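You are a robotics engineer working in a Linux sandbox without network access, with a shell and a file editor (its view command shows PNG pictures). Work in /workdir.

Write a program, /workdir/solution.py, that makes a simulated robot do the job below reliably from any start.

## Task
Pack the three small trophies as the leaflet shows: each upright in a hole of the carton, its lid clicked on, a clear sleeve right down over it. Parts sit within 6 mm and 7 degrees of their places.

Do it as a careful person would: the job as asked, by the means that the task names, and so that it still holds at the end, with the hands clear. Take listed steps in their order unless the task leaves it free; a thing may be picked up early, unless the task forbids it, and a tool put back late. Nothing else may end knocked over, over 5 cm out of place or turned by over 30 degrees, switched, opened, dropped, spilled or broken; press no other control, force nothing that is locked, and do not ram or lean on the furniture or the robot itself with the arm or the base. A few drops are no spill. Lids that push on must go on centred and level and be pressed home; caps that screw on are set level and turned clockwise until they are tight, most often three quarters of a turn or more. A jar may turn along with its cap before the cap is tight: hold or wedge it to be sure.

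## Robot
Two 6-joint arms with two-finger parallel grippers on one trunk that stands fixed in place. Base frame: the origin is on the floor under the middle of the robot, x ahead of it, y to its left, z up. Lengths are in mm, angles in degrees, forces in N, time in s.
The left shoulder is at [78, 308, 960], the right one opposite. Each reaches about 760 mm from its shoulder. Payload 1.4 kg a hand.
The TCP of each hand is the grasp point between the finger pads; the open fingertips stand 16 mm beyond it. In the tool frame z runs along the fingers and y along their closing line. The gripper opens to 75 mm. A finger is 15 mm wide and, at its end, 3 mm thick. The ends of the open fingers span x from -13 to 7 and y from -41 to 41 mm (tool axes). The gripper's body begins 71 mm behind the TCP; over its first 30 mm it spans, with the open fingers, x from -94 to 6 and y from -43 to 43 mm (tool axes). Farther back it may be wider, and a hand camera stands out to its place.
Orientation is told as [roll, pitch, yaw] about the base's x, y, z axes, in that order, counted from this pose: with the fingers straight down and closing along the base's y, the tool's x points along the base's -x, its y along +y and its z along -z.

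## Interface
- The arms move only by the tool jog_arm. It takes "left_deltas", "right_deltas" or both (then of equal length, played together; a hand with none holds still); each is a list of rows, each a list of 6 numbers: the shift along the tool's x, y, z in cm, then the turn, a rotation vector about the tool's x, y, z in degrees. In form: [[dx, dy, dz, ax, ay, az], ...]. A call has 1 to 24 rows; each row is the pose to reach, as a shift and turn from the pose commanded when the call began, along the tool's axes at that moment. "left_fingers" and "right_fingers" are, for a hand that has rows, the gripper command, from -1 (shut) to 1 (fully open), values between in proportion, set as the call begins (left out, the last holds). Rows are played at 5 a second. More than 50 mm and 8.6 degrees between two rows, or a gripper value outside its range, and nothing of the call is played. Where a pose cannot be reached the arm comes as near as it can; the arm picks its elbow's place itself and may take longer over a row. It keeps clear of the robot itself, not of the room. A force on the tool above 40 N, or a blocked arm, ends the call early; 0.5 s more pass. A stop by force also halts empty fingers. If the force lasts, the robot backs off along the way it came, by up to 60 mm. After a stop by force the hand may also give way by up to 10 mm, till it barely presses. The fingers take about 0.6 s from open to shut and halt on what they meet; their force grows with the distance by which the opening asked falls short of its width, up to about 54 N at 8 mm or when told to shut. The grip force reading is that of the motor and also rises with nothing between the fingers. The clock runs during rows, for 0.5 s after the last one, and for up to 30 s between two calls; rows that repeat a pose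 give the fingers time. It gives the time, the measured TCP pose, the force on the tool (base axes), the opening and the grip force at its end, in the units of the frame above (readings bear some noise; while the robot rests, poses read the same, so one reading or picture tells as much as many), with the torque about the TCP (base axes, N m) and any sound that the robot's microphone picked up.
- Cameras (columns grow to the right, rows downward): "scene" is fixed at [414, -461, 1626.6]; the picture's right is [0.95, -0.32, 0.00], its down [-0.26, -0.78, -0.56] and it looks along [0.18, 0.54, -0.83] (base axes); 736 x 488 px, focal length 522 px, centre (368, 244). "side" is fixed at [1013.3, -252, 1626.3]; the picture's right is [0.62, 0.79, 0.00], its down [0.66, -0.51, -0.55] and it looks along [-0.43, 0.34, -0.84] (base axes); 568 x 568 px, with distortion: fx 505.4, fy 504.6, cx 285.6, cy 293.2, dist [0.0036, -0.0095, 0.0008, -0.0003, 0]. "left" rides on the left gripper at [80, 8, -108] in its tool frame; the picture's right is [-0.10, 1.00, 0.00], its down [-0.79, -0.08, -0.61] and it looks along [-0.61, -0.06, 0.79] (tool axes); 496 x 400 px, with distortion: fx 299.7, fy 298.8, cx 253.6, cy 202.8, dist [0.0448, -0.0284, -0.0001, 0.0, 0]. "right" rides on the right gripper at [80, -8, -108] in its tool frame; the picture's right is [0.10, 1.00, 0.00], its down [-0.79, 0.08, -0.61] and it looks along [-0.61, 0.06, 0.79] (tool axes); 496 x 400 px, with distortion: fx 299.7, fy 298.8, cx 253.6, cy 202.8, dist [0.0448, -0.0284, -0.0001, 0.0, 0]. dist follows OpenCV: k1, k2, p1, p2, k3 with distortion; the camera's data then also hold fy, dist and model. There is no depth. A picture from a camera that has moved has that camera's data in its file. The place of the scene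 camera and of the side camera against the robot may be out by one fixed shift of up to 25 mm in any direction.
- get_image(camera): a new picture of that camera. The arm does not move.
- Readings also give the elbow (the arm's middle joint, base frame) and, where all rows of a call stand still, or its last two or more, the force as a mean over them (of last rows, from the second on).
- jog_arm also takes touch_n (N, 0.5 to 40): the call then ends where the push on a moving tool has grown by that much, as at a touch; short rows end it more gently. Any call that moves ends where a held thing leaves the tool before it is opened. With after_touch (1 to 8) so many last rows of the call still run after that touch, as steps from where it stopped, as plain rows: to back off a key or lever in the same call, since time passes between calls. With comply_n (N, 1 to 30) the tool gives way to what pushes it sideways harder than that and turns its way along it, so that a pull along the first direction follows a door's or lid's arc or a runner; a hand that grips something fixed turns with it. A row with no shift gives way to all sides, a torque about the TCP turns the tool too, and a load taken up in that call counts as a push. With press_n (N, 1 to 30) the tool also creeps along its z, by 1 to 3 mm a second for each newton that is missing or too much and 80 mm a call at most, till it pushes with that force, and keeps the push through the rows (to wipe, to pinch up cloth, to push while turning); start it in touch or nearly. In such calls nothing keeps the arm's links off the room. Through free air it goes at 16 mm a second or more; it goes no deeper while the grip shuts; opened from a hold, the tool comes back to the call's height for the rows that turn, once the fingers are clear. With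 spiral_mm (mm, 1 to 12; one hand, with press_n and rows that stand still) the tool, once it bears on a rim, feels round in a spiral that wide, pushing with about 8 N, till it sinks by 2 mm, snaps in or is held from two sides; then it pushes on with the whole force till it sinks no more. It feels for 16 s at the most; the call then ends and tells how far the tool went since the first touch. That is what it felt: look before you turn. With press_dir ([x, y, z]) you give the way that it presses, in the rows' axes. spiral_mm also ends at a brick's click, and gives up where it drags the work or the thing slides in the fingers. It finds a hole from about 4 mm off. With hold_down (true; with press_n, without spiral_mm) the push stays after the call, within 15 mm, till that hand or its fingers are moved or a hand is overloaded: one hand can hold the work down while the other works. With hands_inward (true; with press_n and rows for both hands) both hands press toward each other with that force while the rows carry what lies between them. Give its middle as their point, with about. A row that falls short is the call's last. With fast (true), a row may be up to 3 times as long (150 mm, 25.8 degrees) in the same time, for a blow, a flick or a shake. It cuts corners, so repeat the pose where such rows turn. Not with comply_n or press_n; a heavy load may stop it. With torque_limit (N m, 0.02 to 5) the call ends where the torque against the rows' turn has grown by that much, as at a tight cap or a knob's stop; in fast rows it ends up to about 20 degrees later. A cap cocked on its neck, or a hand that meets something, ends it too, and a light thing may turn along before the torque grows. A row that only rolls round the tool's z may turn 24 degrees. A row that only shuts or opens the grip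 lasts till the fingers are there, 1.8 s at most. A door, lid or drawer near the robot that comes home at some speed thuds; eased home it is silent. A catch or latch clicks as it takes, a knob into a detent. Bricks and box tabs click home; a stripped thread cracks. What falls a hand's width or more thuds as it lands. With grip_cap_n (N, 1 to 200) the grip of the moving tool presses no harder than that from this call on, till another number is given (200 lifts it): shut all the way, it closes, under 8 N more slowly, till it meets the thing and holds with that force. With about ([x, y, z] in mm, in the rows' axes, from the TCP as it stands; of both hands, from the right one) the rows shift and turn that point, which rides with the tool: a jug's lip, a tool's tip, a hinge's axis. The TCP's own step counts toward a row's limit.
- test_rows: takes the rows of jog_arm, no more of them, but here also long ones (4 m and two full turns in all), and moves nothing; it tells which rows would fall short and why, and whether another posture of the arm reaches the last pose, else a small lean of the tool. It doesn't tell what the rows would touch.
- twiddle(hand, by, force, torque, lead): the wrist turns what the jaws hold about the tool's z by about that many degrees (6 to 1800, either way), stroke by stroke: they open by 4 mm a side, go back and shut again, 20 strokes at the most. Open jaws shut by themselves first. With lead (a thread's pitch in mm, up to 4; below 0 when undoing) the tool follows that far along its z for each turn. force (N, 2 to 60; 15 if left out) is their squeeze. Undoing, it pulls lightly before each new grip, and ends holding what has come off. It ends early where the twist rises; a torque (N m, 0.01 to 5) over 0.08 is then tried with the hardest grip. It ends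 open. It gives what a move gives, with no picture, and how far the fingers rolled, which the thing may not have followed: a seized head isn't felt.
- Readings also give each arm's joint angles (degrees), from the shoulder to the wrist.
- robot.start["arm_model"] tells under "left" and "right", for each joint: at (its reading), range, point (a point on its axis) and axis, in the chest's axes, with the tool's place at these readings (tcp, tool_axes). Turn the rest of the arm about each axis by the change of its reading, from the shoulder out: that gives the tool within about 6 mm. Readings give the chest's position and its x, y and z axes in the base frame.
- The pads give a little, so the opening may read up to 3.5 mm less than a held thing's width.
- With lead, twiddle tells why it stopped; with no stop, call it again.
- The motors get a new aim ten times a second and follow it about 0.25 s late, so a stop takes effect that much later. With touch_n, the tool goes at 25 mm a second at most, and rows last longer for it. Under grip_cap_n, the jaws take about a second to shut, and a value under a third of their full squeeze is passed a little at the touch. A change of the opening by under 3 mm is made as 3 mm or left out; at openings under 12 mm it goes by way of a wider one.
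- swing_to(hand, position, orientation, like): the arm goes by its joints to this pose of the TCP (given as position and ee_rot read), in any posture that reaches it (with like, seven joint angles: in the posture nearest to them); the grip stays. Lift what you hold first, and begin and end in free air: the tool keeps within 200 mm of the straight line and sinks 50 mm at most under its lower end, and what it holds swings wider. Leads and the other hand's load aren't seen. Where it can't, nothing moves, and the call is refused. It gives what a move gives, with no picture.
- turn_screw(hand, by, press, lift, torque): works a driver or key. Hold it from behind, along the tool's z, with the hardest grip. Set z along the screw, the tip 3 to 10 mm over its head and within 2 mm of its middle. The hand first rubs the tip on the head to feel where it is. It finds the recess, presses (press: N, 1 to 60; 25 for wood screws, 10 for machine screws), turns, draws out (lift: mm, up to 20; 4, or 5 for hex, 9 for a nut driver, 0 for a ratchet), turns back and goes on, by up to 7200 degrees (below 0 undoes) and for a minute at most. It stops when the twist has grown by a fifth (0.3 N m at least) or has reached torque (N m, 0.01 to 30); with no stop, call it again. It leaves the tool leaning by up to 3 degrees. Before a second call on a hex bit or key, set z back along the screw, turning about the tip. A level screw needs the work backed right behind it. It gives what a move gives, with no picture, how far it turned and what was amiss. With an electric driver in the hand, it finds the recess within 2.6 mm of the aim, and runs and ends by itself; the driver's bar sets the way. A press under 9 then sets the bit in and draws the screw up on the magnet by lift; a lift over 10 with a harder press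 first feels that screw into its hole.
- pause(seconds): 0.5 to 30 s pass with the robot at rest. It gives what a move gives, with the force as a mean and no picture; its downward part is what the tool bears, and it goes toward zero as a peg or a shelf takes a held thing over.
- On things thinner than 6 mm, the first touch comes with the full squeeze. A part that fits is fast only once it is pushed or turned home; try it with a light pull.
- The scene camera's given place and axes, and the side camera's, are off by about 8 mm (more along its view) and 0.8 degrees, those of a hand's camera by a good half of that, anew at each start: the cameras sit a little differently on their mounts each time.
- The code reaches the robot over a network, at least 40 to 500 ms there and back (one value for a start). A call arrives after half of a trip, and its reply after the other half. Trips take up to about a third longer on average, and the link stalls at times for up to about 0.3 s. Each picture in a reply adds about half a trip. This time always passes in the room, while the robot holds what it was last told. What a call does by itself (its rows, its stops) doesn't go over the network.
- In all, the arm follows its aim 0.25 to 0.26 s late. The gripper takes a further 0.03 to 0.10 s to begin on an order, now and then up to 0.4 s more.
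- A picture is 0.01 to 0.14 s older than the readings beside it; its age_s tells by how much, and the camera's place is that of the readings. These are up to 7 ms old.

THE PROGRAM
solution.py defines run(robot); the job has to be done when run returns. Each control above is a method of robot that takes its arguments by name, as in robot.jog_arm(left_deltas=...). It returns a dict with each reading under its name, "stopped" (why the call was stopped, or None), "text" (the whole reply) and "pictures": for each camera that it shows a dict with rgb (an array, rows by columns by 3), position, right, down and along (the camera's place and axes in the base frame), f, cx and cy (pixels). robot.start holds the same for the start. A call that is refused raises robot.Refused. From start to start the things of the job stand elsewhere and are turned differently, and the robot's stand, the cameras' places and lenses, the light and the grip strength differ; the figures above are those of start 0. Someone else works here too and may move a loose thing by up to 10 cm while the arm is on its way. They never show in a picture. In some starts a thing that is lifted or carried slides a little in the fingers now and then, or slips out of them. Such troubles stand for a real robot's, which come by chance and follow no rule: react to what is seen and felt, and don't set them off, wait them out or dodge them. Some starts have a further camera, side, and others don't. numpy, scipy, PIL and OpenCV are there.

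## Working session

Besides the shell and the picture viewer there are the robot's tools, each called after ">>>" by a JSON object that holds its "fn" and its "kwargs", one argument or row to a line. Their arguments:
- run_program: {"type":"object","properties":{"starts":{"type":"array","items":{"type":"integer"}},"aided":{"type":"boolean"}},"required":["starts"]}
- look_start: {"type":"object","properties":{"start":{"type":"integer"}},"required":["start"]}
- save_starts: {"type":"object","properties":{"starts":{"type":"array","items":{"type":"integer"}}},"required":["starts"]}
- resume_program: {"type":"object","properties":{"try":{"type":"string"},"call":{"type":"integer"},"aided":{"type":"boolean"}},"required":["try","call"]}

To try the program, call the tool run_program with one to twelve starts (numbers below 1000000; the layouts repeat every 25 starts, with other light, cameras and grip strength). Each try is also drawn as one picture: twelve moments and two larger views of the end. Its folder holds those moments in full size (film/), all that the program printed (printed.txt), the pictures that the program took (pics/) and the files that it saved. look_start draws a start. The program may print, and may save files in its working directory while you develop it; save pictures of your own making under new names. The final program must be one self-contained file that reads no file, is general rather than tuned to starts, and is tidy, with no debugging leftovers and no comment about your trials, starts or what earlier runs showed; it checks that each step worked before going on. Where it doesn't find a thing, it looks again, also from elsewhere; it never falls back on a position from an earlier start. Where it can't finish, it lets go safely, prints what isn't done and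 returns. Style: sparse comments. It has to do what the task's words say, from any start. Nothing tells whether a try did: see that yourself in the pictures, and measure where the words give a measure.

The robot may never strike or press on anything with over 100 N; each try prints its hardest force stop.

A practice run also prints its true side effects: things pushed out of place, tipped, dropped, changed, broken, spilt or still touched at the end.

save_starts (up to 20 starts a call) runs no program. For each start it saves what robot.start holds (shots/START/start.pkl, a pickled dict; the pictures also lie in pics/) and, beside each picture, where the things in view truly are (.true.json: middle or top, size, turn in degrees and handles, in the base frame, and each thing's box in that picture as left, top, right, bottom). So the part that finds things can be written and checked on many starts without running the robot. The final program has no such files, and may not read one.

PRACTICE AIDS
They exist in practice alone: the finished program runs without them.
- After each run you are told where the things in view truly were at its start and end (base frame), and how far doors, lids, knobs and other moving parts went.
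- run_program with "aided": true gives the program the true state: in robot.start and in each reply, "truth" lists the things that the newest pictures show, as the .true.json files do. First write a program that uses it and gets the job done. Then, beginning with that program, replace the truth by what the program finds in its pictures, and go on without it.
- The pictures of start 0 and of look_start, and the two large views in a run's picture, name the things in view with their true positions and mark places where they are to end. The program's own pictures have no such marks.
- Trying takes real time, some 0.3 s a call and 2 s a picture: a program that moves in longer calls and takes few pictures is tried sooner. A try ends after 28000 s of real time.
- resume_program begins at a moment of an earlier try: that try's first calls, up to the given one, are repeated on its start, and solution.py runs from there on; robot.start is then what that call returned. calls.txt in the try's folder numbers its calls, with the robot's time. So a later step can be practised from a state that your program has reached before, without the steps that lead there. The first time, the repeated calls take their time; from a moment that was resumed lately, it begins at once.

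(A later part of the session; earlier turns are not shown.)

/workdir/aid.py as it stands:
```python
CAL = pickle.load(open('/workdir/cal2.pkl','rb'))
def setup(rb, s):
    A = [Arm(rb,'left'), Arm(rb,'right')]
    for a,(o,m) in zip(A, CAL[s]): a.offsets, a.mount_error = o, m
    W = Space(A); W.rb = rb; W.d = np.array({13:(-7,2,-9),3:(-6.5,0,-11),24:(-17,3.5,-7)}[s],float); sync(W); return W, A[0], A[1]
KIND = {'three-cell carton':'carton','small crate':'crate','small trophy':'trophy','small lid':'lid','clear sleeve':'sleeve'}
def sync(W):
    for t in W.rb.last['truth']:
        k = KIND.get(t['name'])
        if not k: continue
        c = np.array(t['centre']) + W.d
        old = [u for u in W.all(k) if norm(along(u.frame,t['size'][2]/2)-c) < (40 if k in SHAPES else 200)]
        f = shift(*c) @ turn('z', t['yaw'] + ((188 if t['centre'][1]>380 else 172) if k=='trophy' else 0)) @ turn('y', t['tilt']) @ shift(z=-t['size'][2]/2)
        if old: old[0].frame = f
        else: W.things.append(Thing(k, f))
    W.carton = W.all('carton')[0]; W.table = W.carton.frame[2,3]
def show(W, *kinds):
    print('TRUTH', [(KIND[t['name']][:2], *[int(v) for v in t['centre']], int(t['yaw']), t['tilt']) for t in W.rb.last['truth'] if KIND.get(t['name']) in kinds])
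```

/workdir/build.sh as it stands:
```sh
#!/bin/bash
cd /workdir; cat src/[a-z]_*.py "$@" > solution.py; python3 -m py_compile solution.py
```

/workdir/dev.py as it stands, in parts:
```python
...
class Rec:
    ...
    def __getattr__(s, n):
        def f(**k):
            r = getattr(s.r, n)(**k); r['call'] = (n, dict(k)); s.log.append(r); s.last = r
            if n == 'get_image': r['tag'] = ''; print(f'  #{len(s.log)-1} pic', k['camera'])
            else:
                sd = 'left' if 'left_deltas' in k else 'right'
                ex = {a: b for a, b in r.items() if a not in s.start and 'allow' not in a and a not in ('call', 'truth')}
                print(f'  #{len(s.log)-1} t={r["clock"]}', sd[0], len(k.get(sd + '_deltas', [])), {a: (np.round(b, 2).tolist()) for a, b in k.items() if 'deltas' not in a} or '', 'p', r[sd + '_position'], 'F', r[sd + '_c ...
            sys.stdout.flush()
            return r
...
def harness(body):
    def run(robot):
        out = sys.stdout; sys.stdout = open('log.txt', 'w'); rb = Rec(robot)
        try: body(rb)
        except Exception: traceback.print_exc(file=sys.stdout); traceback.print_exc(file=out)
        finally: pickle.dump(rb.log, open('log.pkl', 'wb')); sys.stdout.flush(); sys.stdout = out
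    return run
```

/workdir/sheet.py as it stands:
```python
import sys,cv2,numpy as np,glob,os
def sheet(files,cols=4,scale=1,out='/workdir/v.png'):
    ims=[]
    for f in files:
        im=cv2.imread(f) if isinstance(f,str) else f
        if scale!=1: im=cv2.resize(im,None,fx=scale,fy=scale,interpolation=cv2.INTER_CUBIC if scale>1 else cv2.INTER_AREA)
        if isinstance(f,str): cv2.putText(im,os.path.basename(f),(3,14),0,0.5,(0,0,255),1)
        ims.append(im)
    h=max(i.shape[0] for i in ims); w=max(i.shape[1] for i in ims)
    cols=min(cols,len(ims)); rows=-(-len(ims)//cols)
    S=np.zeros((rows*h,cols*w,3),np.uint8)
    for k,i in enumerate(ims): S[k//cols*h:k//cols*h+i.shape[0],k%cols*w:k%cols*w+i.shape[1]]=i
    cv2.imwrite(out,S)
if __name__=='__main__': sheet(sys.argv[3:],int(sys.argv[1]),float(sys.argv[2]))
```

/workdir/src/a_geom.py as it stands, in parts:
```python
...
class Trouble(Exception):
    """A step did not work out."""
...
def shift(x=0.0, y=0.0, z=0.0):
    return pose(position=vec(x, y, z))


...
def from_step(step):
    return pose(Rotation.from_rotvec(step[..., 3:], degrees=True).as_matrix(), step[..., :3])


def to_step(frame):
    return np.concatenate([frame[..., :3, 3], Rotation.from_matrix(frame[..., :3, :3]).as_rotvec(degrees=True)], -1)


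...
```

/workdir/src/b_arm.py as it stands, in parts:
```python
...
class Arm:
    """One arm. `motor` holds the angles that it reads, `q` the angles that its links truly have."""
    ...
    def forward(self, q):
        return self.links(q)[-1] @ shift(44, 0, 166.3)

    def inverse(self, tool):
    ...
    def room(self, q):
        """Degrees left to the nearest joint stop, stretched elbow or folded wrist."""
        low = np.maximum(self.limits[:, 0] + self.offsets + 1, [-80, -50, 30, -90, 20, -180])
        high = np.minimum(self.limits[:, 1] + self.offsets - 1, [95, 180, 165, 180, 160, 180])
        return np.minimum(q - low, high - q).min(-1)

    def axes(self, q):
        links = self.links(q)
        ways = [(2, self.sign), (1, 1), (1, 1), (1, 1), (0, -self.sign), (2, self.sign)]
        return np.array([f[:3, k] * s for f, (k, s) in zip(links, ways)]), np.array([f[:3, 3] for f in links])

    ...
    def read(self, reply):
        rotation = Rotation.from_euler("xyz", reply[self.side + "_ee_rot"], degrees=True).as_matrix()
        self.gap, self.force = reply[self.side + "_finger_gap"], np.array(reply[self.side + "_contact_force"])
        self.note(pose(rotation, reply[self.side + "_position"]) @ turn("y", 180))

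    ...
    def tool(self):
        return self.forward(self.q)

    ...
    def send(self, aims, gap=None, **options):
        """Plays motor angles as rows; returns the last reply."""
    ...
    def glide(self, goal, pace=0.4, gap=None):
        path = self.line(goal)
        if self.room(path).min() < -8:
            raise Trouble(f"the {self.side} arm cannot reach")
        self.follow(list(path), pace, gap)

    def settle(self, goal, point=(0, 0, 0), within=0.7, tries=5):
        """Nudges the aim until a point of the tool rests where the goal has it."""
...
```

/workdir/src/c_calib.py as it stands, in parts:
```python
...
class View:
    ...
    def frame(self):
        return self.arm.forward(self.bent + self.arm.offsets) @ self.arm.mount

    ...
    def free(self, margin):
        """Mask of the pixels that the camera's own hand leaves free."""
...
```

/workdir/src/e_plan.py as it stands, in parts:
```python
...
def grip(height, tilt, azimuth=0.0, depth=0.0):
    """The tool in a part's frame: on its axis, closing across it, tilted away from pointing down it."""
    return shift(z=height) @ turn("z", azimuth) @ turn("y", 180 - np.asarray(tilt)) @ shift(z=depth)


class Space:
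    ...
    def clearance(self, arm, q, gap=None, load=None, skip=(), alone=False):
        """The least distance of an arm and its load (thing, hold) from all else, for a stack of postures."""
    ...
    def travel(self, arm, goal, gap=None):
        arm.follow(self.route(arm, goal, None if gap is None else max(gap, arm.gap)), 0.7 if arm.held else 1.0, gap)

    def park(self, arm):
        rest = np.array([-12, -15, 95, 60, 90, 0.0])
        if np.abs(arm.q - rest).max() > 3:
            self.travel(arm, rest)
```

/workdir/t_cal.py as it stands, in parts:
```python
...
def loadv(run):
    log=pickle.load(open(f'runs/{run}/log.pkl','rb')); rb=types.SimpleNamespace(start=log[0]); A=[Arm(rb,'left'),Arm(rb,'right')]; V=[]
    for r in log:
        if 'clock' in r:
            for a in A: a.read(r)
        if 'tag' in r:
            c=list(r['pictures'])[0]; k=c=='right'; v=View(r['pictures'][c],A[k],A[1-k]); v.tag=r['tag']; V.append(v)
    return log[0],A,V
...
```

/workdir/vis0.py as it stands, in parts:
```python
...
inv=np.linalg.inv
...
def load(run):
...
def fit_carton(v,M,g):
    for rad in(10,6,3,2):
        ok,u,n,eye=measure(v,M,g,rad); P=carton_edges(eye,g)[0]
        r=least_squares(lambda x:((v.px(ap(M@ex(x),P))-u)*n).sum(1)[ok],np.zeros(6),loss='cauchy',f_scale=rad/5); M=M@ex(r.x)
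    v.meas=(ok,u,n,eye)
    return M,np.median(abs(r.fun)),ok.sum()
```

View /workdir/v.png

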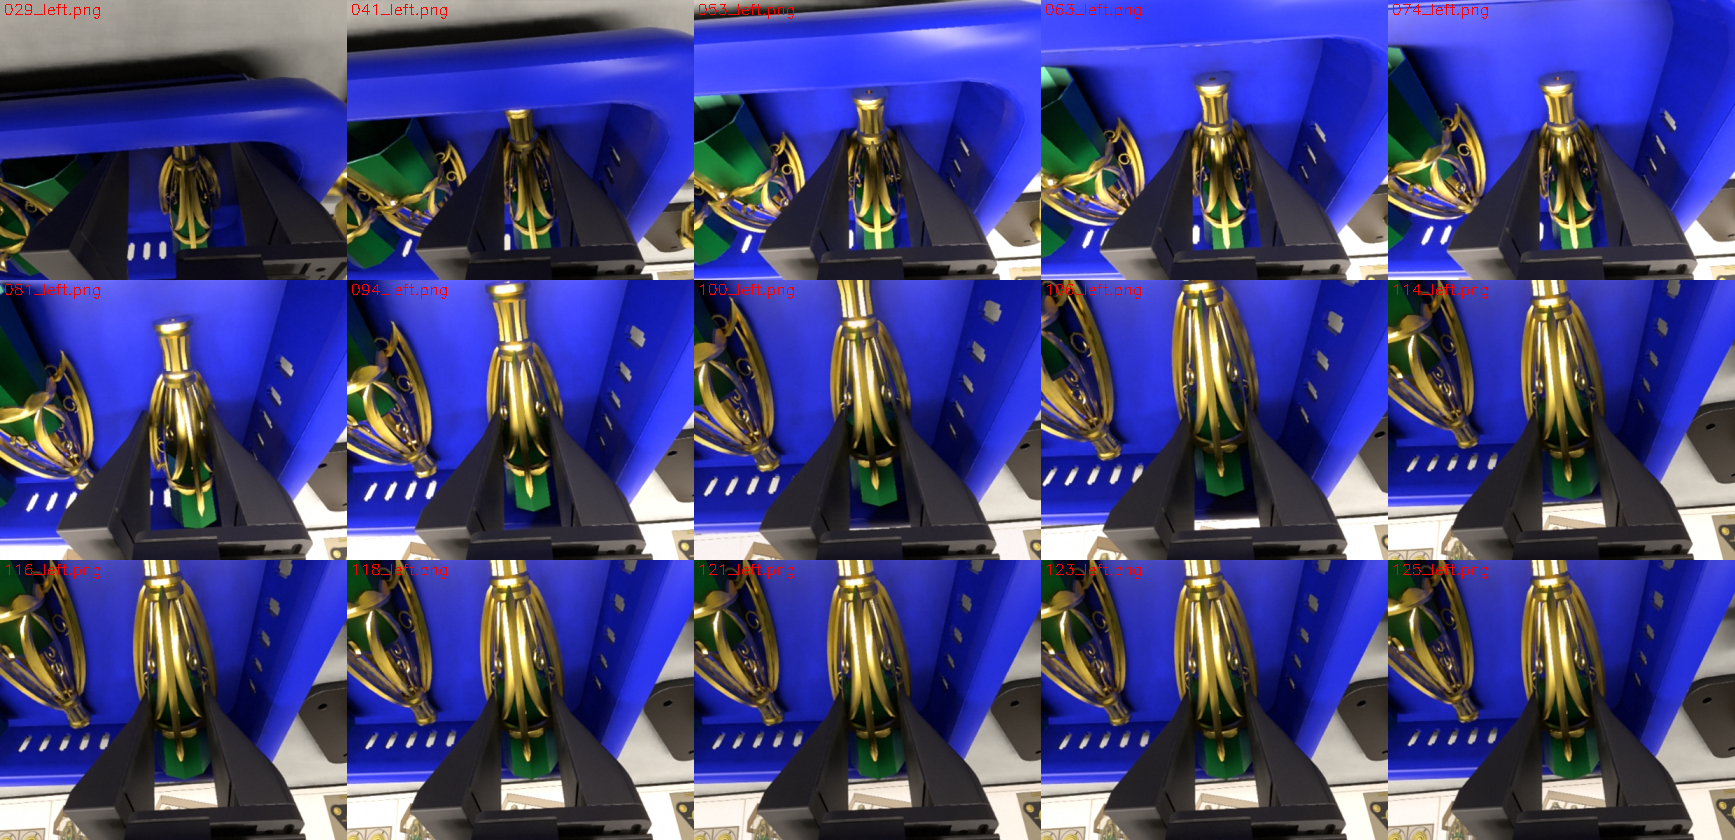

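```bash
cd /workdir && cat > ld.py <<'E'
import pickle,time,types,glob,sys
for f in sorted(glob.glob('/workdir/src/[a-z]_*.py')): exec(compile(open(f).read(),f,'exec'))
np.set_printoptions(suppress=True,precision=2,linewidth=220)
from sheet import sheet
def loadlog(run): return pickle.load(open(glob.glob(f'/workdir/runs/{run}*/log.pkl')[0],'rb'))
def track(run,side):
    log=loadlog(run); a=Arm(types.SimpleNamespace(start=log[0]),side); T=a.forward(a.aim)
    for i,r in enumerate(log[1:],1):
        n,k=r['call']
        if 'clock' not in r: continue
        a.read(r)
        if side+'_deltas' in k: T=T@from_step(np.array(k[side+'_deltas'][-1])*[10,10,10,1,1,1])
        elif n!='pause': continue
        ax,at=a.axes(a.motor); p=a.forward(a.motor)[:3,3]
        tau=(ax*(np.cross((p-at)/1000,r[side+'_contact_force'])+r[side+'_wrist_torque'])).sum(1)
        yield i,r,a.inverse(T),a.motor,tau
E
python3 - <<'E'
exec(open('/workdir/ld.py').read())
la=lm=0
for i,r,aim,m,tau in track('009','left'):
    if i<15 or 62<i<108: print(i,len(r['call'][1]['left_deltas']),'daim',aim-la,'dm',m-lm,'e',aim-m,'tau/K',-np.degrees(tau/[80,80,80,40,10,10]))
    la,lm=aim,m
print(loadlog('009')[80]['text'])
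E
```

```text
2 14 daim [25.8  38.35 99.86 14.6  86.42 -0.96] dm [ 25.75  37.69 100.02  14.65  86.46  -1.02] e [ 0.05  0.66 -0.16 -0.05 -0.04  0.06] tau/K [ 0.2   0.36  0.18  0.01 -0.45  0.03]
3 5 daim [ 0.21  6.69 -4.01 -3.09  0.04  0.17] dm [ 0.11  7.05 -3.85 -3.11  0.05  0.09] e [ 0.16  0.3  -0.32 -0.03 -0.05  0.14] tau/K [ 0.05  0.13 -0.4  -0.69 -0.1   0.2 ]
4 1 daim [ 0.17 -0.02 -0.11  0.27 -0.13  0.12] dm [ 0.24  0.   -0.02 -0.09  0.01  0.21] e [ 0.09  0.27 -0.41  0.34 -0.19  0.05] tau/K [0.01 0.28 0.18 0.06 0.19 0.06]
5 1 daim [-0.    0.26  0.06 -0.32 -0.   -0.  ] dm [ 0.15  0.14 -0.   -0.24  0.02  0.04] e [-0.06  0.4  -0.35  0.25 -0.21  0.01] tau/K [ 0.52 -0.1  -0.33 -0.49 -1.35  0.43]
6 1 daim [-0.    0.27  0.06 -0.32 -0.   -0.  ] dm [-0.03  0.15  0.06 -0.21  0.03  0.06] e [-0.02  0.52 -0.35  0.14 -0.24 -0.06] tau/K [ 0.15  0.3  -0.1  -0.4  -0.23 -0.06]
7 1 daim [-0.    0.27  0.05 -0.32 -0.   -0.  ] dm [ 0.02 -0.04  0.11 -0.17  0.01  0.02] e [-0.05  0.82 -0.41 -0.01 -0.25 -0.08] tau/K [-0.08  0.33  0.25  0.12  0.34  0.16]
8 1 daim [-0.    0.27  0.05 -0.32 -0.   -0.  ] dm [ 0.03  0.02 -0.02 -0.   -0.03 -0.06] e [-0.08  1.07 -0.35 -0.32 -0.22 -0.02] tau/K [-0.01  0.8   0.74  0.56  0.16  0.09]
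9 1 daim [-0.    0.27  0.04 -0.32 -0.   -0.  ] dm [-0.01  0.06 -0.1   0.13  0.04  0.08] e [-0.07  1.28 -0.2  -0.77 -0.26 -0.09] tau/K [ 0.2   0.93  0.   -0.54 -0.44  0.02]
10 1 daim [-0.    0.27  0.04 -0.32 -0.   -0.  ] dm [-0.01  0.03  0.04 -0.17 -0.   -0.  ] e [-0.06  1.53 -0.2  -0.92 -0.26 -0.09] tau/K [-0.01  0.96 -0.3  -1.01  0.16  0.1 ]
11 1 daim [-0.    0.28  0.04 -0.31 -0.   -0.  ] dm [ 0.03  0.08 -0.11  0.13 -0.03 -0.07] e [-0.09  1.72 -0.06 -1.37 -0.22 -0.02] tau/K [-0.01  1.5  -0.77 -2.06  0.7  -0.04]
12 1 daim [-0.    0.28  0.03 -0.31 -0.   -0.  ] dm [-0.03 -0.05  0.11 -0.16  0.03  0.07] e [-0.06  2.05 -0.14 -1.51 -0.26 -0.09] tau/K [-0.17  1.61  0.12 -0.75  0.48  0.01]
13 1 daim [-0.    0.28  0.03 -0.31 -0.   -0.  ] dm [-0.04  0.02  0.02 -0.04 -0.02 -0.04] e [-0.02  2.31 -0.12 -1.79 -0.24 -0.05] tau/K [ 0.14  1.94 -0.04 -1.16 -0.07  0.34]
14 3 daim [-0.46 -3.02 -0.25  2.98  0.02 -0.31] dm [-0.26 -0.2  -0.19  0.8  -0.07 -0.14] e [-0.22 -0.51 -0.19  0.4  -0.14 -0.22] tau/K [-0.19 -0.21  0.07  0.23  0.47 -0.3 ]
63 3 daim [ 1.1   3.31 -5.99  3.21  0.35  0.81] dm [ 0.86  2.95 -5.81  2.79  0.2   0.85] e [ 0.17  0.23 -0.33  0.31  0.12  0.17] tau/K [ 0.44 -0.86 -2.27 -3.17 -1.19  0.26]
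64 1 daim [ 0.06 -0.29 -0.12  0.09  0.01  0.03] dm [ 0.03  0.03 -0.19  0.16 -0.01 -0.07] e [ 0.2  -0.1  -0.26  0.24  0.13  0.26] tau/K [-0.03 -0.06 -0.18 -0.23 -0.06 -0.04]
65 8 daim [0. 0. 0. 0. 0. 0.] dm [ 0.15 -0.35 -0.57  1.04  0.28  0.34] e [ 0.05  0.25  0.31 -0.81 -0.15 -0.08] tau/K [ 0.19  0.61  0.59  0.41 -0.95  0.08]
67 4 daim [0. 0. 0. 0. 0. 0.] dm [-0.05 -0.    0.    0.   -0.01 -0.05] e [ 0.1   0.25  0.31 -0.81 -0.14 -0.03] tau/K [-0.22  0.31  0.01 -0.34  0.28 -0.02]
68 2 daim [0. 0. 0. 0. 0. 0.] dm [ 0.06  0.09 -0.02  0.03  0.03  0.05] e [ 0.05  0.17  0.33 -0.84 -0.17 -0.08] tau/K [-0.06  0.09 -0.4  -0.89  0.2  -0.09]
69 3 daim [ 0.32  2.35 -4.1   2.06 -0.18  0.31] dm [ 0.16  2.33 -3.71  1.22 -0.21  0.26] e [ 0.2   0.19 -0.07  0.   -0.15 -0.03] tau/K [ 0.1  -0.86 -1.97 -2.71 -0.58 -0.65]
70 1 daim [ 0.14 -0.36  0.26 -0.31 -0.08 -0.11] dm [ 0.29 -0.02  0.04 -0.31 -0.08 -0.1 ] e [ 0.06 -0.15  0.16  0.   -0.15 -0.04] tau/K [ 0.33 -0.65 -1.44 -1.95 -1.19  0.08]
71 1 daim [-0.22 -0.16  0.1   0.19  0.02  0.  ] dm [-0.02 -0.13  0.26 -0.05  0.12 -0.02] e [-0.14 -0.18 -0.    0.24 -0.25 -0.01] tau/K [ 0.48  0.75  1.97  2.81 -1.38  1.1 ]
72 1 daim [-0.12  0.17 -0.27  0.13 -0.08  0.04] dm [-0.18  0.04 -0.02  0.13 -0.18 -0.08] e [-0.08 -0.05 -0.25  0.24 -0.15  0.11] tau/K [-0.17 -0.29 -0.49 -0.59  0.38 -0.4 ]
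73 1 daim [-0.13 -0.01 -0.14  0.02  0.21  0.09] dm [-0.12 -0.03  0.06 -0.05  0.1  -0.01] e [-0.09 -0.02 -0.44  0.31 -0.04  0.21] tau/K [ 0.19 -0.27 -0.46 -0.55 -0.53 -0.07]
74 1 daim [-0.06  0.09 -0.19  0.06 -0.02  0.08] dm [ 0.12  0.08 -1.03  0.62  0.06  0.23] e [-0.28 -0.01  0.4  -0.25 -0.12  0.05] tau/K [-0.    0.43  1.32  1.96  0.42  0.16]
75 8 daim [0. 0. 0. 0. 0. 0.] dm [-0.19 -0.5   0.29 -0.11  0.02 -0.08] e [-0.09  0.49  0.11 -0.14 -0.13  0.13] tau/K [-0.01  0.49  0.23 -0.09 -0.03 -0.14]
77 4 daim [0. 0. 0. 0. 0. 0.] dm [-0.02  0.02 -0.03  0.04 -0.1  -0.02] e [-0.07  0.47  0.14 -0.18 -0.03  0.15] tau/K [-0.19  0.33 -0.12 -0.59  0.42 -0.12]
78 2 daim [0. 0. 0. 0. 0. 0.] dm [0. 0. 0. 0. 0. 0.] e [-0.07  0.47  0.14 -0.18 -0.03  0.15] tau/K [-0.41  0.59  0.14 -0.36  1.15 -0.63]
79 3 daim [ 0.92  2.61 -4.61  2.38  0.18  0.46] dm [ 0.73  2.75 -4.28  1.88  0.17  0.61] e [ 0.12  0.34 -0.2   0.31 -0.03  0.  ] tau/K [ 0.3   0.45  1.07  1.6  -0.79  0.37]
80 8 daim [0. 0. 0. 0. 0. 0.] dm [ 0.06 -0.02 -0.89  1.35  0.3  -0.05] e [ 0.06  0.35  0.69 -1.04 -0.33  0.05] tau/K [ 0.   -0.01 -0.36 -0.72 -0.17  0.08]
82 4 daim [0. 0. 0. 0. 0. 0.] dm [-0.07  0.08 -0.18  0.12 -0.09  0.03] e [ 0.12  0.27  0.88 -1.16 -0.24  0.02] tau/K [ 0.04  0.95  0.7   0.29 -0.34  0.15]
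83 2 daim [0. 0. 0. 0. 0. 0.] dm [ 0.17 -0.12  0.55 -0.68  0.17  0.17] e [-0.04  0.39  0.33 -0.48 -0.41 -0.15] tau/K [-0.09  0.24  0.3   0.26  0.33 -0.1 ]
84 3 daim [ 0.32  2.52 -5.17  2.63 -0.19  0.3 ] dm [ 0.22  2.73 -4.73  1.92 -0.54 -0.08] e [ 0.06  0.19 -0.12  0.23 -0.06  0.23] tau/K [ 0.14 -0.67 -1.37 -1.96 -0.56 -0.19]
85 8 daim [0. 0. 0. 0. 0. 0.] dm [ 0.09 -0.23 -0.46  0.66  0.12  0.19] e [-0.02  0.42  0.34 -0.43 -0.18  0.04] tau/K [ 0.33  0.31 -0.34 -0.99 -0.87 -0.11]
87 4 daim [0. 0. 0. 0. 0. 0.] dm [-0.1   0.04 -0.08  0.06 -0.1  -0.  ] e [ 0.08  0.38  0.42 -0.49 -0.08  0.04] tau/K [ 0.09  0.3  -0.26 -0.84 -0.43 -0.12]
88 2 daim [0. 0. 0. 0. 0. 0.] dm [ 0.02 -0.06  0.11 -0.15 -0.02  0.02] e [ 0.06  0.44  0.31 -0.34 -0.06  0.02] tau/K [ 0.04  0.6   0.29 -0.11 -0.46  0.22]
89 2 daim [-0.49 -1.59  2.44 -1.44  0.21 -0.34] dm [-0.06 -0.77  2.69 -1.66  0.23 -0.26] e [-0.38 -0.39  0.06 -0.12 -0.08 -0.06] tau/K [0.14 0.61 2.13 3.44 0.12 0.61]
90 1 daim [-0.17 -0.08 -0.28  0.18 -0.2   0.05] dm [-0.27 -0.26  0.11 -0.13 -0.13  0.24] e [-0.28 -0.21 -0.33  0.19 -0.14 -0.25] tau/K [-0.1  -0.59 -1.33 -1.93  0.43 -0.52]
91 8 daim [0. 0. 0. 0. 0. 0.] dm [-0.16 -0.26 -0.48  0.56 -0.08 -0.26] e [-0.12  0.05  0.15 -0.36 -0.06  0.01] tau/K [-0.08  0.12  0.08  0.01  0.27 -0.25]
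92 3 daim [ 0.44 -2.47 -1.54  4.19  0.16  0.09] dm [ 0.22 -1.89 -1.06  3.55  0.05  0.1 ] e [ 0.09 -0.53 -0.33  0.27  0.05 -0.01] tau/K [-0.24 -0.56 -0.49 -0.31  0.51 -0.2 ]
94 6 daim [0. 0. 0. 0. 0. 0.] dm [ 0.    0.01  0.01 -0.02  0.    0.  ] e [ 0.09 -0.54 -0.34  0.29  0.05 -0.01] tau/K [-0.09 -0.38 -0.25 -0.05  0.16  0.07]
96 6 daim [0. 0. 0. 0. 0. 0.] dm [-0.02 -0.11 -0.32  0.21  0.05 -0.02] e [ 0.12 -0.42 -0.02  0.07 -0.    0.01] tau/K [ 0.08 -0.07  0.47  0.98 -0.21  0.4 ]
98 6 daim [0. 0. 0. 0. 0. 0.] dm [0. 0. 0. 0. 0. 0.] e [ 0.12 -0.42 -0.02  0.07 -0.    0.01] tau/K [-0.03  0.11  0.55  0.97 -0.11  0.22]
100 6 daim [0. 0. 0. 0. 0. 0.] dm [ 0.11  0.04 -0.07  0.08  0.23  0.11] e [ 0.   -0.46  0.04 -0.   -0.23 -0.1 ] tau/K [ 0.1   0.03  0.58  1.1  -0.13  0.66]
102 6 daim [0. 0. 0. 0. 0. 0.] dm [-0.15 -0.14 -0.37  0.54 -0.12 -0.15] e [ 0.16 -0.32  0.41 -0.55 -0.12  0.05] tau/K [-0.31 -1.01 -2.41 -3.62  1.13 -1.34]
104 4 daim [-0.05  3.15  1.82 -4.37 -0.08 -0.02] dm [-0.04  2.15  1.89 -4.21 -0.15 -0.03] e [ 0.15  0.69  0.33 -0.71 -0.05  0.07] tau/K [-0.15  0.74  0.31 -0.22  0.03 -0.05]
105 2 daim [0. 0. 0. 0. 0. 0.] dm [ 0.02 -0.01  0.02 -0.01  0.    0.02] e [ 0.12  0.7   0.32 -0.7  -0.05  0.05] tau/K [ 0.07  0.4  -0.03 -0.54 -0.32 -0.04]
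106 7 daim [-0.01 -6.11 -4.87 10.37  0.05  0.  ] dm [ 0.04 -4.84 -4.3   9.43  0.07  0.03] e [ 0.08 -0.57 -0.25  0.25 -0.07  0.02] tau/K [-0.09 -0.56 -0.63 -0.61  0.32 -0.23]
107 11 daim [ -1.   -61.77  21.52   5.36   1.56  15.39] dm [ -0.5  -62.29  21.29   5.43   1.6   15.45] e [-0.43 -0.05 -0.02  0.18 -0.11 -0.04] tau/K [ 0.1   0.64  1.47  1.76 -0.12  0.46]
clock: 125.7
left_position: [484.2, 389.5, 772.3]
left_ee_rot: [-1.3, -7.4, -1.2]
left_contact_force: [-1.8, -0.3, 0.9]
left_mean force: [-0.65, 0.11, 1.3]
left_wrist_torque: [0.01, 0.05, -0.03]
left_finger_gap: 33.9
left_finger_force: 5.3
left_joint angles: [-11.7, 50.0, 0.0, 80.6, 42.5, 87.0, -12.8]
left_elbow: [276.9, 344.9, 1129.9]
right_position: [360.7, -365.4, 1109.6]
right_ee_rot: [0.3, -42.2, -8.9]
right_contact_force: [0.4, 0.1, -0.8]
right_mean force: [0.2, 0.83, -1.0]
right_wrist_torque: [0.03, 0.03, -0.03]
right_finger_gap: 74.9
right_finger_force: 0.0
right_joint angles: [-13.6, -15.6, 0.0, 95.3, 58.2, 86.5, -3.5]
right_elbow: [9.9, -288.1, 1214.0]
left joints allow a turn about the tool's z of: [100.0, -130.0]
chest position: [0.0, -0.1, 959.9]
chest axes: [[1.0, 0.0, 0.0], [0.0, 1.0, 0.0], [0.0, 0.0, 1.0]]
```

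```bash
cd /workdir && cat >> aid.py <<'E'
def at(p, pitch, yaw=0): return shift(*p) @ grip(0, pitch, yaw)
def go(W, a, T, gap=None, back=35, skip=()):
    q = a.inverse(T); c = W.clearance(a, q[None], gap, skip=skip)[0]
    print('go', q, 'room', a.room(q), 'clear', c)
    if c < -3: raise Trouble('goal collides')
    W.travel(a, a.inverse(T @ shift(z=-back)), gap); a.glide(T); a.settle(T); print('  err', to_step(inv(T) @ a.tool))
E
cat > exp.py <<'E'
def body(rb):
    W, L, R = setup(rb, 13)
    pic = lambda a: rb.get_image(camera=a.side)
    def watch(a, n=5):
        print('W', a.aim - a.motor, a.tool[:3,3], a.force, rb.last[a.side+'_wrist_torque'])
        for i in range(n): a.read(rb.pause(seconds=0.5)); print('W', a.aim - a.motor, a.tool[:3,3], a.force, rb.last[a.side+'_wrist_torque'])
    W.park(R)
    for p, t, y in [([480,390,840],5,0), ([440,390,840],5,0), ([480,90,870],45,-30), ([600,90,900],60,-30)]:
        T = at(p,t,y); W.travel(L, L.inverse(T)); print('W goal', p); watch(L)
        L.glide(shift(z=-10) @ T); print('W down'); watch(L,3)
        L.send([L.aim]*3); print('W still'); watch(L,1)
    T = at([480, 60, W.table + 27], 25, -30); go(W, L, T, 40)
    for i in range(4):
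        L.send([L.inverse(shift(z=-3) @ L.forward(L.aim))]); print('TOUCH', L.tool[2,3] - W.table, L.aim - L.motor)
    pic(L)
    for p,t,y in [([440,-60,840],10,60),([400,-20,830],0,50),([500,-50,850],20,80)]:
        try: W.travel(R, R.inverse(at(p,t,y))); pic(R)
        except Trouble as e: print(e)
    W.park(R); L.glide(T); W.park(L)
run = harness(body)
E
sed -i "s/a not in s.start and 'allow' not in a/a not in s.start and 'allow' not in a and 'mean force' not in a/; s/sd = 'left' if 'left_deltas' in k else 'right'/sd = 'right' if 'right_deltas' in k else 'left'/" dev.py; ./build.sh dev.py aid.py exp.py
```

```text
(no output)
```

>>> {"fn": "run_program", "kwargs": {
  "starts": [13],
  "aided": true
}}

```text
start 13: the program ran to its end; ended at 86 s after 65 calls; force stops 0; side effects: none; picture: runs/010_start13/film.png
truly, at the start (base frame, mm): three-cell carton middle [385.0, 1.0, 757.0], turned -93.0 degrees; small trophy middle [431.0, 394.0, 767.0], turned 168.0 degrees; clear sleeve middle [355.0, -279.0, 822.0], turned -89.0 degrees; small trophy middle [429.0, 313.0, 767.0], turned 5.0 degrees; clear sleeve middle [457.0, -277.0, 822.0], turned -89.0 degrees; small trophy middle [422.0, 232.0, 767.0], turned -175.0 degrees; clear sleeve middle [559.0, -275.0, 822.0], turned -89.0 degrees; small lid middle [365.0, -187.0, 761.0], turned -89.0 degrees; small lid middle [455.0, -185.0, 761.0], turned -89.0 degrees; small lid middle [545.0, -184.0, 761.0], turned -89.0 degrees; small crate middle [428.0, 313.0, 768.0], turned -93.0 degrees; champion plate middle [363.0, 543.0, 773.0], turned -90.0 degrees; slotted block middle [363.0, 543.0, 753.0], turned -90.0 degrees; two-handled cup middle [463.0, 534.0, 774.0], turned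 -90.0 degrees; sleeve tray middle [456.0, -237.0, 744.0], turned -89.0 degrees; folded yellow t-shirt middle [484.0, -487.0, 790.0], turned -90.0 degrees
truly, at the end (base frame, mm): three-cell carton middle [339.0, 29.0, 757.0], turned -94.0 degrees; small trophy middle [431.0, 394.0, 767.0], turned 168.0 degrees; clear sleeve middle [355.0, -279.0, 822.0], turned -89.0 degrees; small trophy middle [429.0, 313.0, 767.0], turned 5.0 degrees; clear sleeve middle [457.0, -277.0, 822.0], turned -89.0 degrees; small trophy middle [422.0, 232.0, 767.0], turned -175.0 degrees; clear sleeve middle [559.0, -275.0, 822.0], turned -89.0 degrees; small lid middle [365.0, -187.0, 761.0], turned -89.0 degrees; small lid middle [455.0, -185.0, 761.0], turned -89.0 degrees; small lid middle [545.0, -184.0, 761.0], turned -89.0 degrees; small crate middle [428.0, 313.0, 768.0], turned -93.0 degrees; sleeve tray middle [456.0, -237.0, 744.0], turned -89.0 degrees; yellow t-shirt middle [785.0, -110.0, 770.0], its own corners (two of the hem, then the upper outer ends) [[706.0, -115.0, 740.0], [778.0, -107.0, 740.0], [835.0, -209.0, 739.0], [730.0, -34.0, 739.0]], the middle of its top edge [869.0, -132.0, 743.0], 20% lying open; packing leaflet middle [785.0, 230.0, 871.0], turned -90.0 degrees; folded yellow t-shirt middle [484.0, -487.0, 790.0], turned -90.0 degrees; folded yellow t-shirt middle [492.0, -481.0, 769.0], turned -88.0 degrees
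Traceback (most recent call last):
  File "solution.py", line 641, in run
    try: body(rb)
         ~~~~^^^^
  File "solution.py", line 687, in body
    W.park(R); L.glide(T); W.park(L)
    ~~~~~~^^^
  File "solution.py", line 618, in park
    self.travel(arm, rest)
    ~~~~~~~~~~~^^^^^^^^^^^
  File "solution.py", line 613, in travel
    arm.follow(self.route(arm, goal, None if gap is None else max(gap, arm.gap)), 0.7 if arm.held else 1.0, gap)
    ~~~~~~~~~~^^^^^^^^^^^^^^^^^^^^^^^^^^^^^^^^^^^^^^^^^^^^^^^^^^^^^^^^^^^^^^^^^^^^^^^^^^^^^^^^^^^^^^^^^^^^^^^^^^
  File "solution.py", line 283, in follow
    raise Trouble(f"the {self.side} arm was held up ({reply['stopped']})")
<run_path>.Trouble: the right arm was held up (None)
```

```bash
cd /workdir && grep -v '#' runs/010_start13/log.txt | sed 's/  */ /g'; python3 sheet.py 4 0.9 $(ls runs/010_start13/pics/*.png | tail -4)
```

```text
W goal [480, 390, 840]
W [ 0.03 0.72 -0.39 -0.23 -0.08 0.14] [479.85 388.97 842.27] [1.5 1.9 1.6] [0.0, 0.1, -0.03]
W [ 0.06 0.72 -0.36 -0.24 -0.17 0.16] [479.89 389.24 842.38] [-2.8 -0.3 0.2] [0.04, 0.01, -0.02]
W [ 0.06 0.72 -0.36 -0.24 -0.17 0.16] [479.89 389.24 842.38] [-2.4 -0.5 -0.7] [0.02, 0.03, 0.01]
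W [ 0.06 0.72 -0.36 -0.24 -0.17 0.16] [479.89 389.24 842.38] [-2.3 0.2 0.1] [0.05, 0.02, 0.01]
W [ 0.06 0.72 -0.36 -0.24 -0.17 0.16] [479.89 389.24 842.38] [-2.7 -0.8 -0.6] [-0.02, 0.03, 0.02]
W [ 0.06 0.72 -0.36 -0.24 -0.17 0.16] [479.89 389.24 842.38] [-1.6 -0.8 0.5] [0.06, 0.04, -0.05]
W down
W [-0.13 0.54 0.02 0.08 -0.13 -0.02] [480.69 389.92 830.97] [ 1.4 -0.2 2.7] [0.01, 0.05, 0.02]
W [-0.08 0.57 -0.03 0.1 -0.12 0.04] [480.57 389.94 830.97] [0.2 0. 0.5] [0.03, 0.05, 0.05]
W [-0.08 0.57 -0.03 0.1 -0.12 0.04] [480.57 389.94 830.97] [0.8 0.4 0.8] [-0.01, 0.06, 0.02]
W [-0.08 0.57 -0.03 0.1 -0.12 0.04] [480.57 389.94 830.97] [ 0.4 -0.2 0. ] [0.03, 0.04, 0.01]
W still
W [-0.08 0.57 -0.03 0.1 -0.12 0.04] [480.57 389.94 830.97] [-0.1 1. 0.6] [0.03, 0.05, 0.02]
W [-0.08 0.57 -0.03 0.1 -0.12 0.04] [480.57 389.94 830.97] [-0.2 -0.5 1.2] [0.0, 0.04, 0.01]
W goal [440, 390, 840]
W [-0.3 -0.09 -0.19 0.03 -0.41 -0.18] [439.24 389.31 839.87] [-4.2 -1.9 -1.4] [0.04, -0.01, 0.03]
W [-0.27 -0.07 -0.21 0.05 -0.42 -0.25] [439.13 389.52 839.87] [0.4 0.1 0. ] [0.02, 0.02, 0.03]
W [-0.27 -0.07 -0.21 0.05 -0.42 -0.25] [439.13 389.52 839.87] [ 1.3 -0.7 0.2] [0.01, 0.01, 0.03]
W [-0.27 -0.07 -0.21 0.05 -0.42 -0.25] [439.13 389.52 839.87] [ 1.2 0.9 -0.3] [-0.02, -0.01, 0.02]
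W [-0.27 -0.07 -0.21 0.05 -0.42 -0.25] [439.13 389.52 839.87] [ 1.1 -0.8 -0.3] [0.0, -0.01, 0.0]
W [-0.27 -0.07 -0.21 0.05 -0.42 -0.25] [439.13 389.52 839.87] [ 1.9 -0.4 -0.2] [0.03, 0.04, 0.04]
W down
W [-0.13 0.41 0.49 -0.54 -0.42 -0.09] [440.42 390.07 831.94] [-0.1 -0.4 0.7] [0.01, 0.04, 0.0]
W [-0.1 0.39 0.49 -0.53 -0.42 -0.07] [440.42 390.26 831.84] [ 0.6 -0.7 1.3] [0.05, 0.02, 0.04]
W [-0.1 0.39 0.49 -0.53 -0.42 -0.07] [440.42 390.26 831.84] [-0.1 -0.4 1.3] [-0.02, 0.02, 0.03]
W [-0.1 0.39 0.49 -0.53 -0.42 -0.07] [440.42 390.26 831.84] [ 0.2 -0.9 1.3] [-0.01, 0.03, 0.0]
W still
W [-0.1 0.39 0.49 -0.53 -0.42 -0.07] [440.42 390.26 831.84] [ 0.1 -0.2 1.4] [0.04, 0.03, -0.01]
W [-0.1 0.39 0.49 -0.53 -0.42 -0.07] [440.42 390.26 831.84] [ 0.5 -0.3 1.7] [0.04, 0.02, 0.04]
W goal [480, 90, 870]
W [ 0.17 -0.53 0.26 -0.23 -0.11 0.13] [479.88 90.21 868.41] [-0.6 1.3 2.1] [0.08, 0.1, 0.08]
W [ 0.2 -0.5 0.16 -0.17 -0.09 0.15] [479.58 90.32 868.21] [ 1.8 0. -0.5] [0.02, -0.03, 0.03]
W [ 0.2 -0.5 0.16 -0.17 -0.09 0.15] [479.58 90.32 868.21] [ 2.5 -0.8 -0.1] [0.02, 0.04, 0.07]
W [ 0.2 -0.5 0.16 -0.17 -0.09 0.15] [479.58 90.32 868.21] [ 1.9 0. -0.2] [-0.01, 0.0, 0.04]
W [ 0.2 -0.5 0.16 -0.17 -0.09 0.15] [479.58 90.32 868.21] [ 1.8 -0.7 -0.8] [0.04, -0.01, 0.03]
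W [ 0.2 -0.5 0.16 -0.17 -0.09 0.15] [479.58 90.32 868.21] [ 2.4 -1. -0.2] [0.03, 0.06, 0.0]
W down
W [-0.02 0.23 -0.02 -0.02 0.09 0. ] [479.42 90.8 858.53] [-6. 3.1 0.9] [-0.1, -0.06, -0.02]
W [-0.01 0.26 0.02 -0.08 0.12 -0.06] [479.42 90.68 858.82] [-0.3 0.8 1.3] [-0.02, 0.0, 0.01]
W [-0.01 0.26 0.02 -0.08 0.12 -0.06] [479.42 90.68 858.82] [-0.1 1.4 2.1] [-0.01, 0.0, 0.02]
W [-0.01 0.26 0.02 -0.08 0.12 -0.06] [479.42 90.68 858.82] [-1.2 0.5 0.9] [-0.04, 0.01, -0.05]
W still
W [-0.01 0.26 0.02 -0.08 0.12 -0.06] [479.42 90.68 858.82] [-1.9 -0.2 0.5] [0.0, -0.01, -0.01]
W [-0.01 0.26 0.02 -0.08 0.12 -0.06] [479.42 90.68 858.82] [-0.7 -0.1 0.8] [-0.02, 0.01, 0.02]
W goal [600, 90, 900]
W [-0.16 0.58 -0.85 0.17 -0.16 0.09] [598.17 90.38 899.26] [-6.4 2.8 -0.1] [-0.03, -0.02, 0.08]
W [-0.18 0.61 -0.86 0.14 -0.17 0.08] [598.12 90.41 899.47] [-2.5 1.3 0.2] [-0.01, 0.05, 0.07]
W [-0.18 0.61 -0.86 0.14 -0.17 0.08] [598.12 90.41 899.47] [-2.3 0.6 -0.1] [-0.03, 0.01, 0.02]
W [-0.18 0.61 -0.86 0.14 -0.17 0.08] [598.12 90.41 899.47] [-2.7 0.1 0. ] [-0.01, 0.03, 0.03]
W [-0.18 0.62 -0.85 0.13 -0.17 0.08] [598.13 90.41 899.57] [-3.1 0.4 -1.2] [-0.02, 0.06, 0.05]
W [-0.18 0.62 -0.85 0.13 -0.17 0.08] [598.13 90.41 899.57] [-2.5 0.3 1. ] [-0.02, 0.03, 0.02]
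W down
W [-0.17 0.49 -0.17 0.07 -0.22 0. ] [599.55 90.25 890.53] [-0.9 0.5 -0.5] [0.02, -0.05, -0.08]
W [-0.14 0.49 -0.14 0.03 -0.11 0.06] [599.48 90.04 890.63] [-0.9 0.9 1.4] [-0.01, 0.0, -0.03]
W [-0.14 0.49 -0.14 0.03 -0.11 0.06] [599.48 90.04 890.63] [-0.7 1. 0.1] [0.02, 0.01, -0.05]
W [-0.14 0.49 -0.14 0.03 -0.11 0.06] [599.48 90.04 890.63] [-0.4 0.3 0.6] [0.0, 0.0, -0.03]
W still
W [-0.14 0.49 -0.14 0.03 -0.11 0.06] [599.48 90.04 890.63] [-0.1 -0.2 0.9] [0.0, 0.02, -0.03]
W [-0.14 0.49 -0.14 0.03 -0.11 0.06] [599.48 90.04 890.63] [0.2 0.3 0.3] [0.01, 0.03, -0.01]
go [29.73 47.79 91.03 16.18 89.88 -0.25] room 61.02959685061806 clear 9.869673624006055
 err [-0.43 0.26 0.22 0.06 0.07 0.02]
TOUCH 26.355335357144895 [ 0.17 0.02 0.39 -0.57 0.33 0.27]
TOUCH 24.733308810852918 [ 0.19 0.3 0.17 -0.42 0.28 0.19]
TOUCH 21.83631694102303 [ 0.25 0.2 0.42 -0.68 0.31 0.25]
TOUCH 21.721421429824886 [ 0.19 0.59 0.43 -0.98 0.28 0.2 ]
the right arm was held up (None)
Traceback (most recent call last):
 File "solution.py", line 641, in run
 try: body(rb)
 ~~~~^^^^
 File "solution.py", line 687, in body
 W.park(R); L.glide(T); W.park(L)
 ~~~~~~^^^
 File "solution.py", line 618, in park
 self.travel(arm, rest)
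 ~~~~~~~~~~~^^^^^^^^^^^
 File "solution.py", line 613, in travel
 arm.follow(self.route(arm, goal, None if gap is None else max(gap, arm.gap)), 0.7 if arm.held else 1.0, gap)
 ~~~~~~~~~~^^^^^^^^^^^^^^^^^^^^^^^^^^^^^^^^^^^^^^^^^^^^^^^^^^^^^^^^^^^^^^^^^^^^^^^^^^^^^^^^^^^^^^^^^^^^^^^^^^
 File "solution.py", line 283, in follow
 raise Trouble(f"the {self.side} arm was held up ({reply['stopped']})")
<run_path>.Trouble: the right arm was held up (None)
```

View /workdir/v.png

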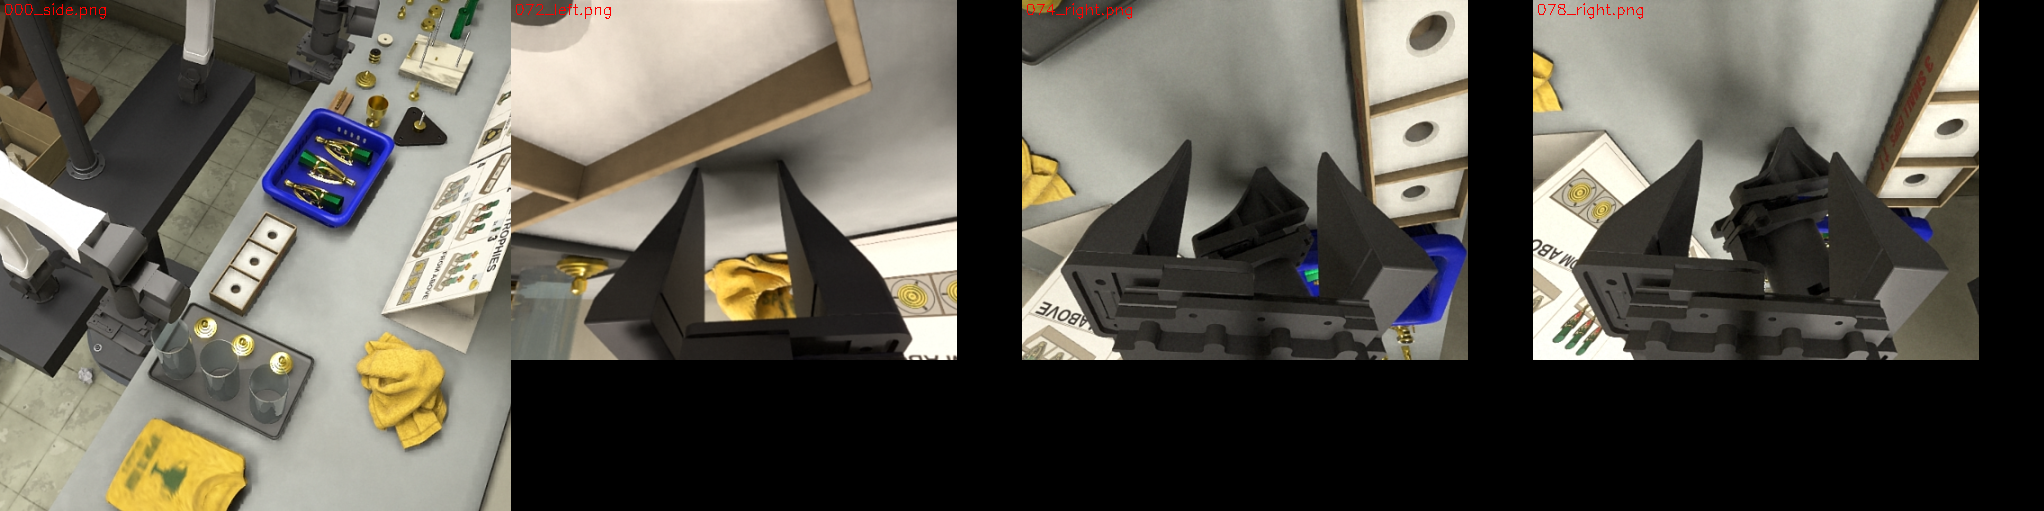

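```bash
cd /workdir && grep '#' runs/010_start13/log.txt | tail -9 | cut -c1-420; cat > t1.py <<'E'
exec(open('/workdir/ld.py').read()); exec(open('dev.py').read()); exec(open('aid.py').read())
import vis0
log=loadlog('010'); W,L,R=setup(types.SimpleNamespace(start=log[0],last=log[0]),13)
def cartonfit(v,F):
    o=types.SimpleNamespace(px=v.pixels,f=v.rgb.astype(np.float32),free=v.free(3).astype(np.float32))
    M,e,n=vis0.fit_carton(o,inv(v.frame)@F,(29,10.15,26,39,81)); return v.frame@M,e,n
for i,r in enumerate(log):
    if 'clock' in r:
        L.read(r);R.read(r)
        if i>56: print(i,W.clearance(R,R.q[None]),W.clearance(L,L.q[None]),[t['centre'] for t in r['truth'] if 'carton' in t['name']])
exec(open('/workdir/t_cal.py').read().split("if __name__")[0].split('\n',2)[2])
st,A,V=loadv('007_start13')
for a,b in zip(A,W.arms): a.offsets,a.mount_error=b.offsets,b.mount_error
S=np.array([to_step(inv(W.carton.frame)@cartonfit(v,W.carton.frame)[0]) for v in V]); print(np.median(S[:24],0),np.median(S[24:],0),np.median(abs(S-np.median(S,0)),0))
E
python3 t1.py
```

```text
  #57 t=74.1 l 1  p [487.5, 50.7, 760.5] F [-5.4, 3.9, 2.5] gap 40.0 0.1  
  #58 t=75.0 l 1  p [487.5, 50.2, 760.4] F [0.6, 0.3, 3.5] gap 40.0 0.0  
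  #59 pic left
  #60 t=78.9 r 14  p [447.5, -57.7, 844.6] F [-3.0, -1.9, 0.9] gap 74.9 0.1  
  #61 pic right
  #62 t=80.1 r 3  p [437.6, -46.4, 841.2] F [5.7, 3.3, -0.5] gap 74.9 0.1  {'right hand out of reach, approached as far as the arm can': 'row 1 (row 1: the arm would meet the other arm; short by 14.0 mm and 4.0 degrees)'}
  #63 t=81.7 r 5  p [496.8, -53.1, 865.3] F [3.4, 2.2, -0.2] gap 74.9 0.1  {'right hand out of reach, approached as far as the arm can': 'row 4 (row 4: the arm would meet the other arm; short by 7.0 mm and 2.0 degrees)'}
  #64 pic right
  #65 t=85.7 r 14  p [335.6, -350.3, 1130.1] F [0.6, 1.3, -1.3] gap 74.9 0.0  
57 [104.6] [4.7] [[385.0, 1.0, 757.0]]
58 [104.6] [4.59] [[385.0, 1.0, 757.0]]
60 [8.65] [3.59] [[366.0, 12.0, 757.0]]
62 [-0.62] [-0.62] [[339.0, 29.0, 757.0]]
63 [-4.62] [-7.69] [[339.0, 29.0, 757.0]]
65 [107.92] [4.45] [[339.0, 29.0, 757.0]]
[-0.58 -1.34  1.96 -0.21 -0.2  -0.07] [ 0.24 -1.56  1.18 -0.16 -0.22 -0.02] [0.46 0.62 0.71 1.14 0.34 0.13]
```

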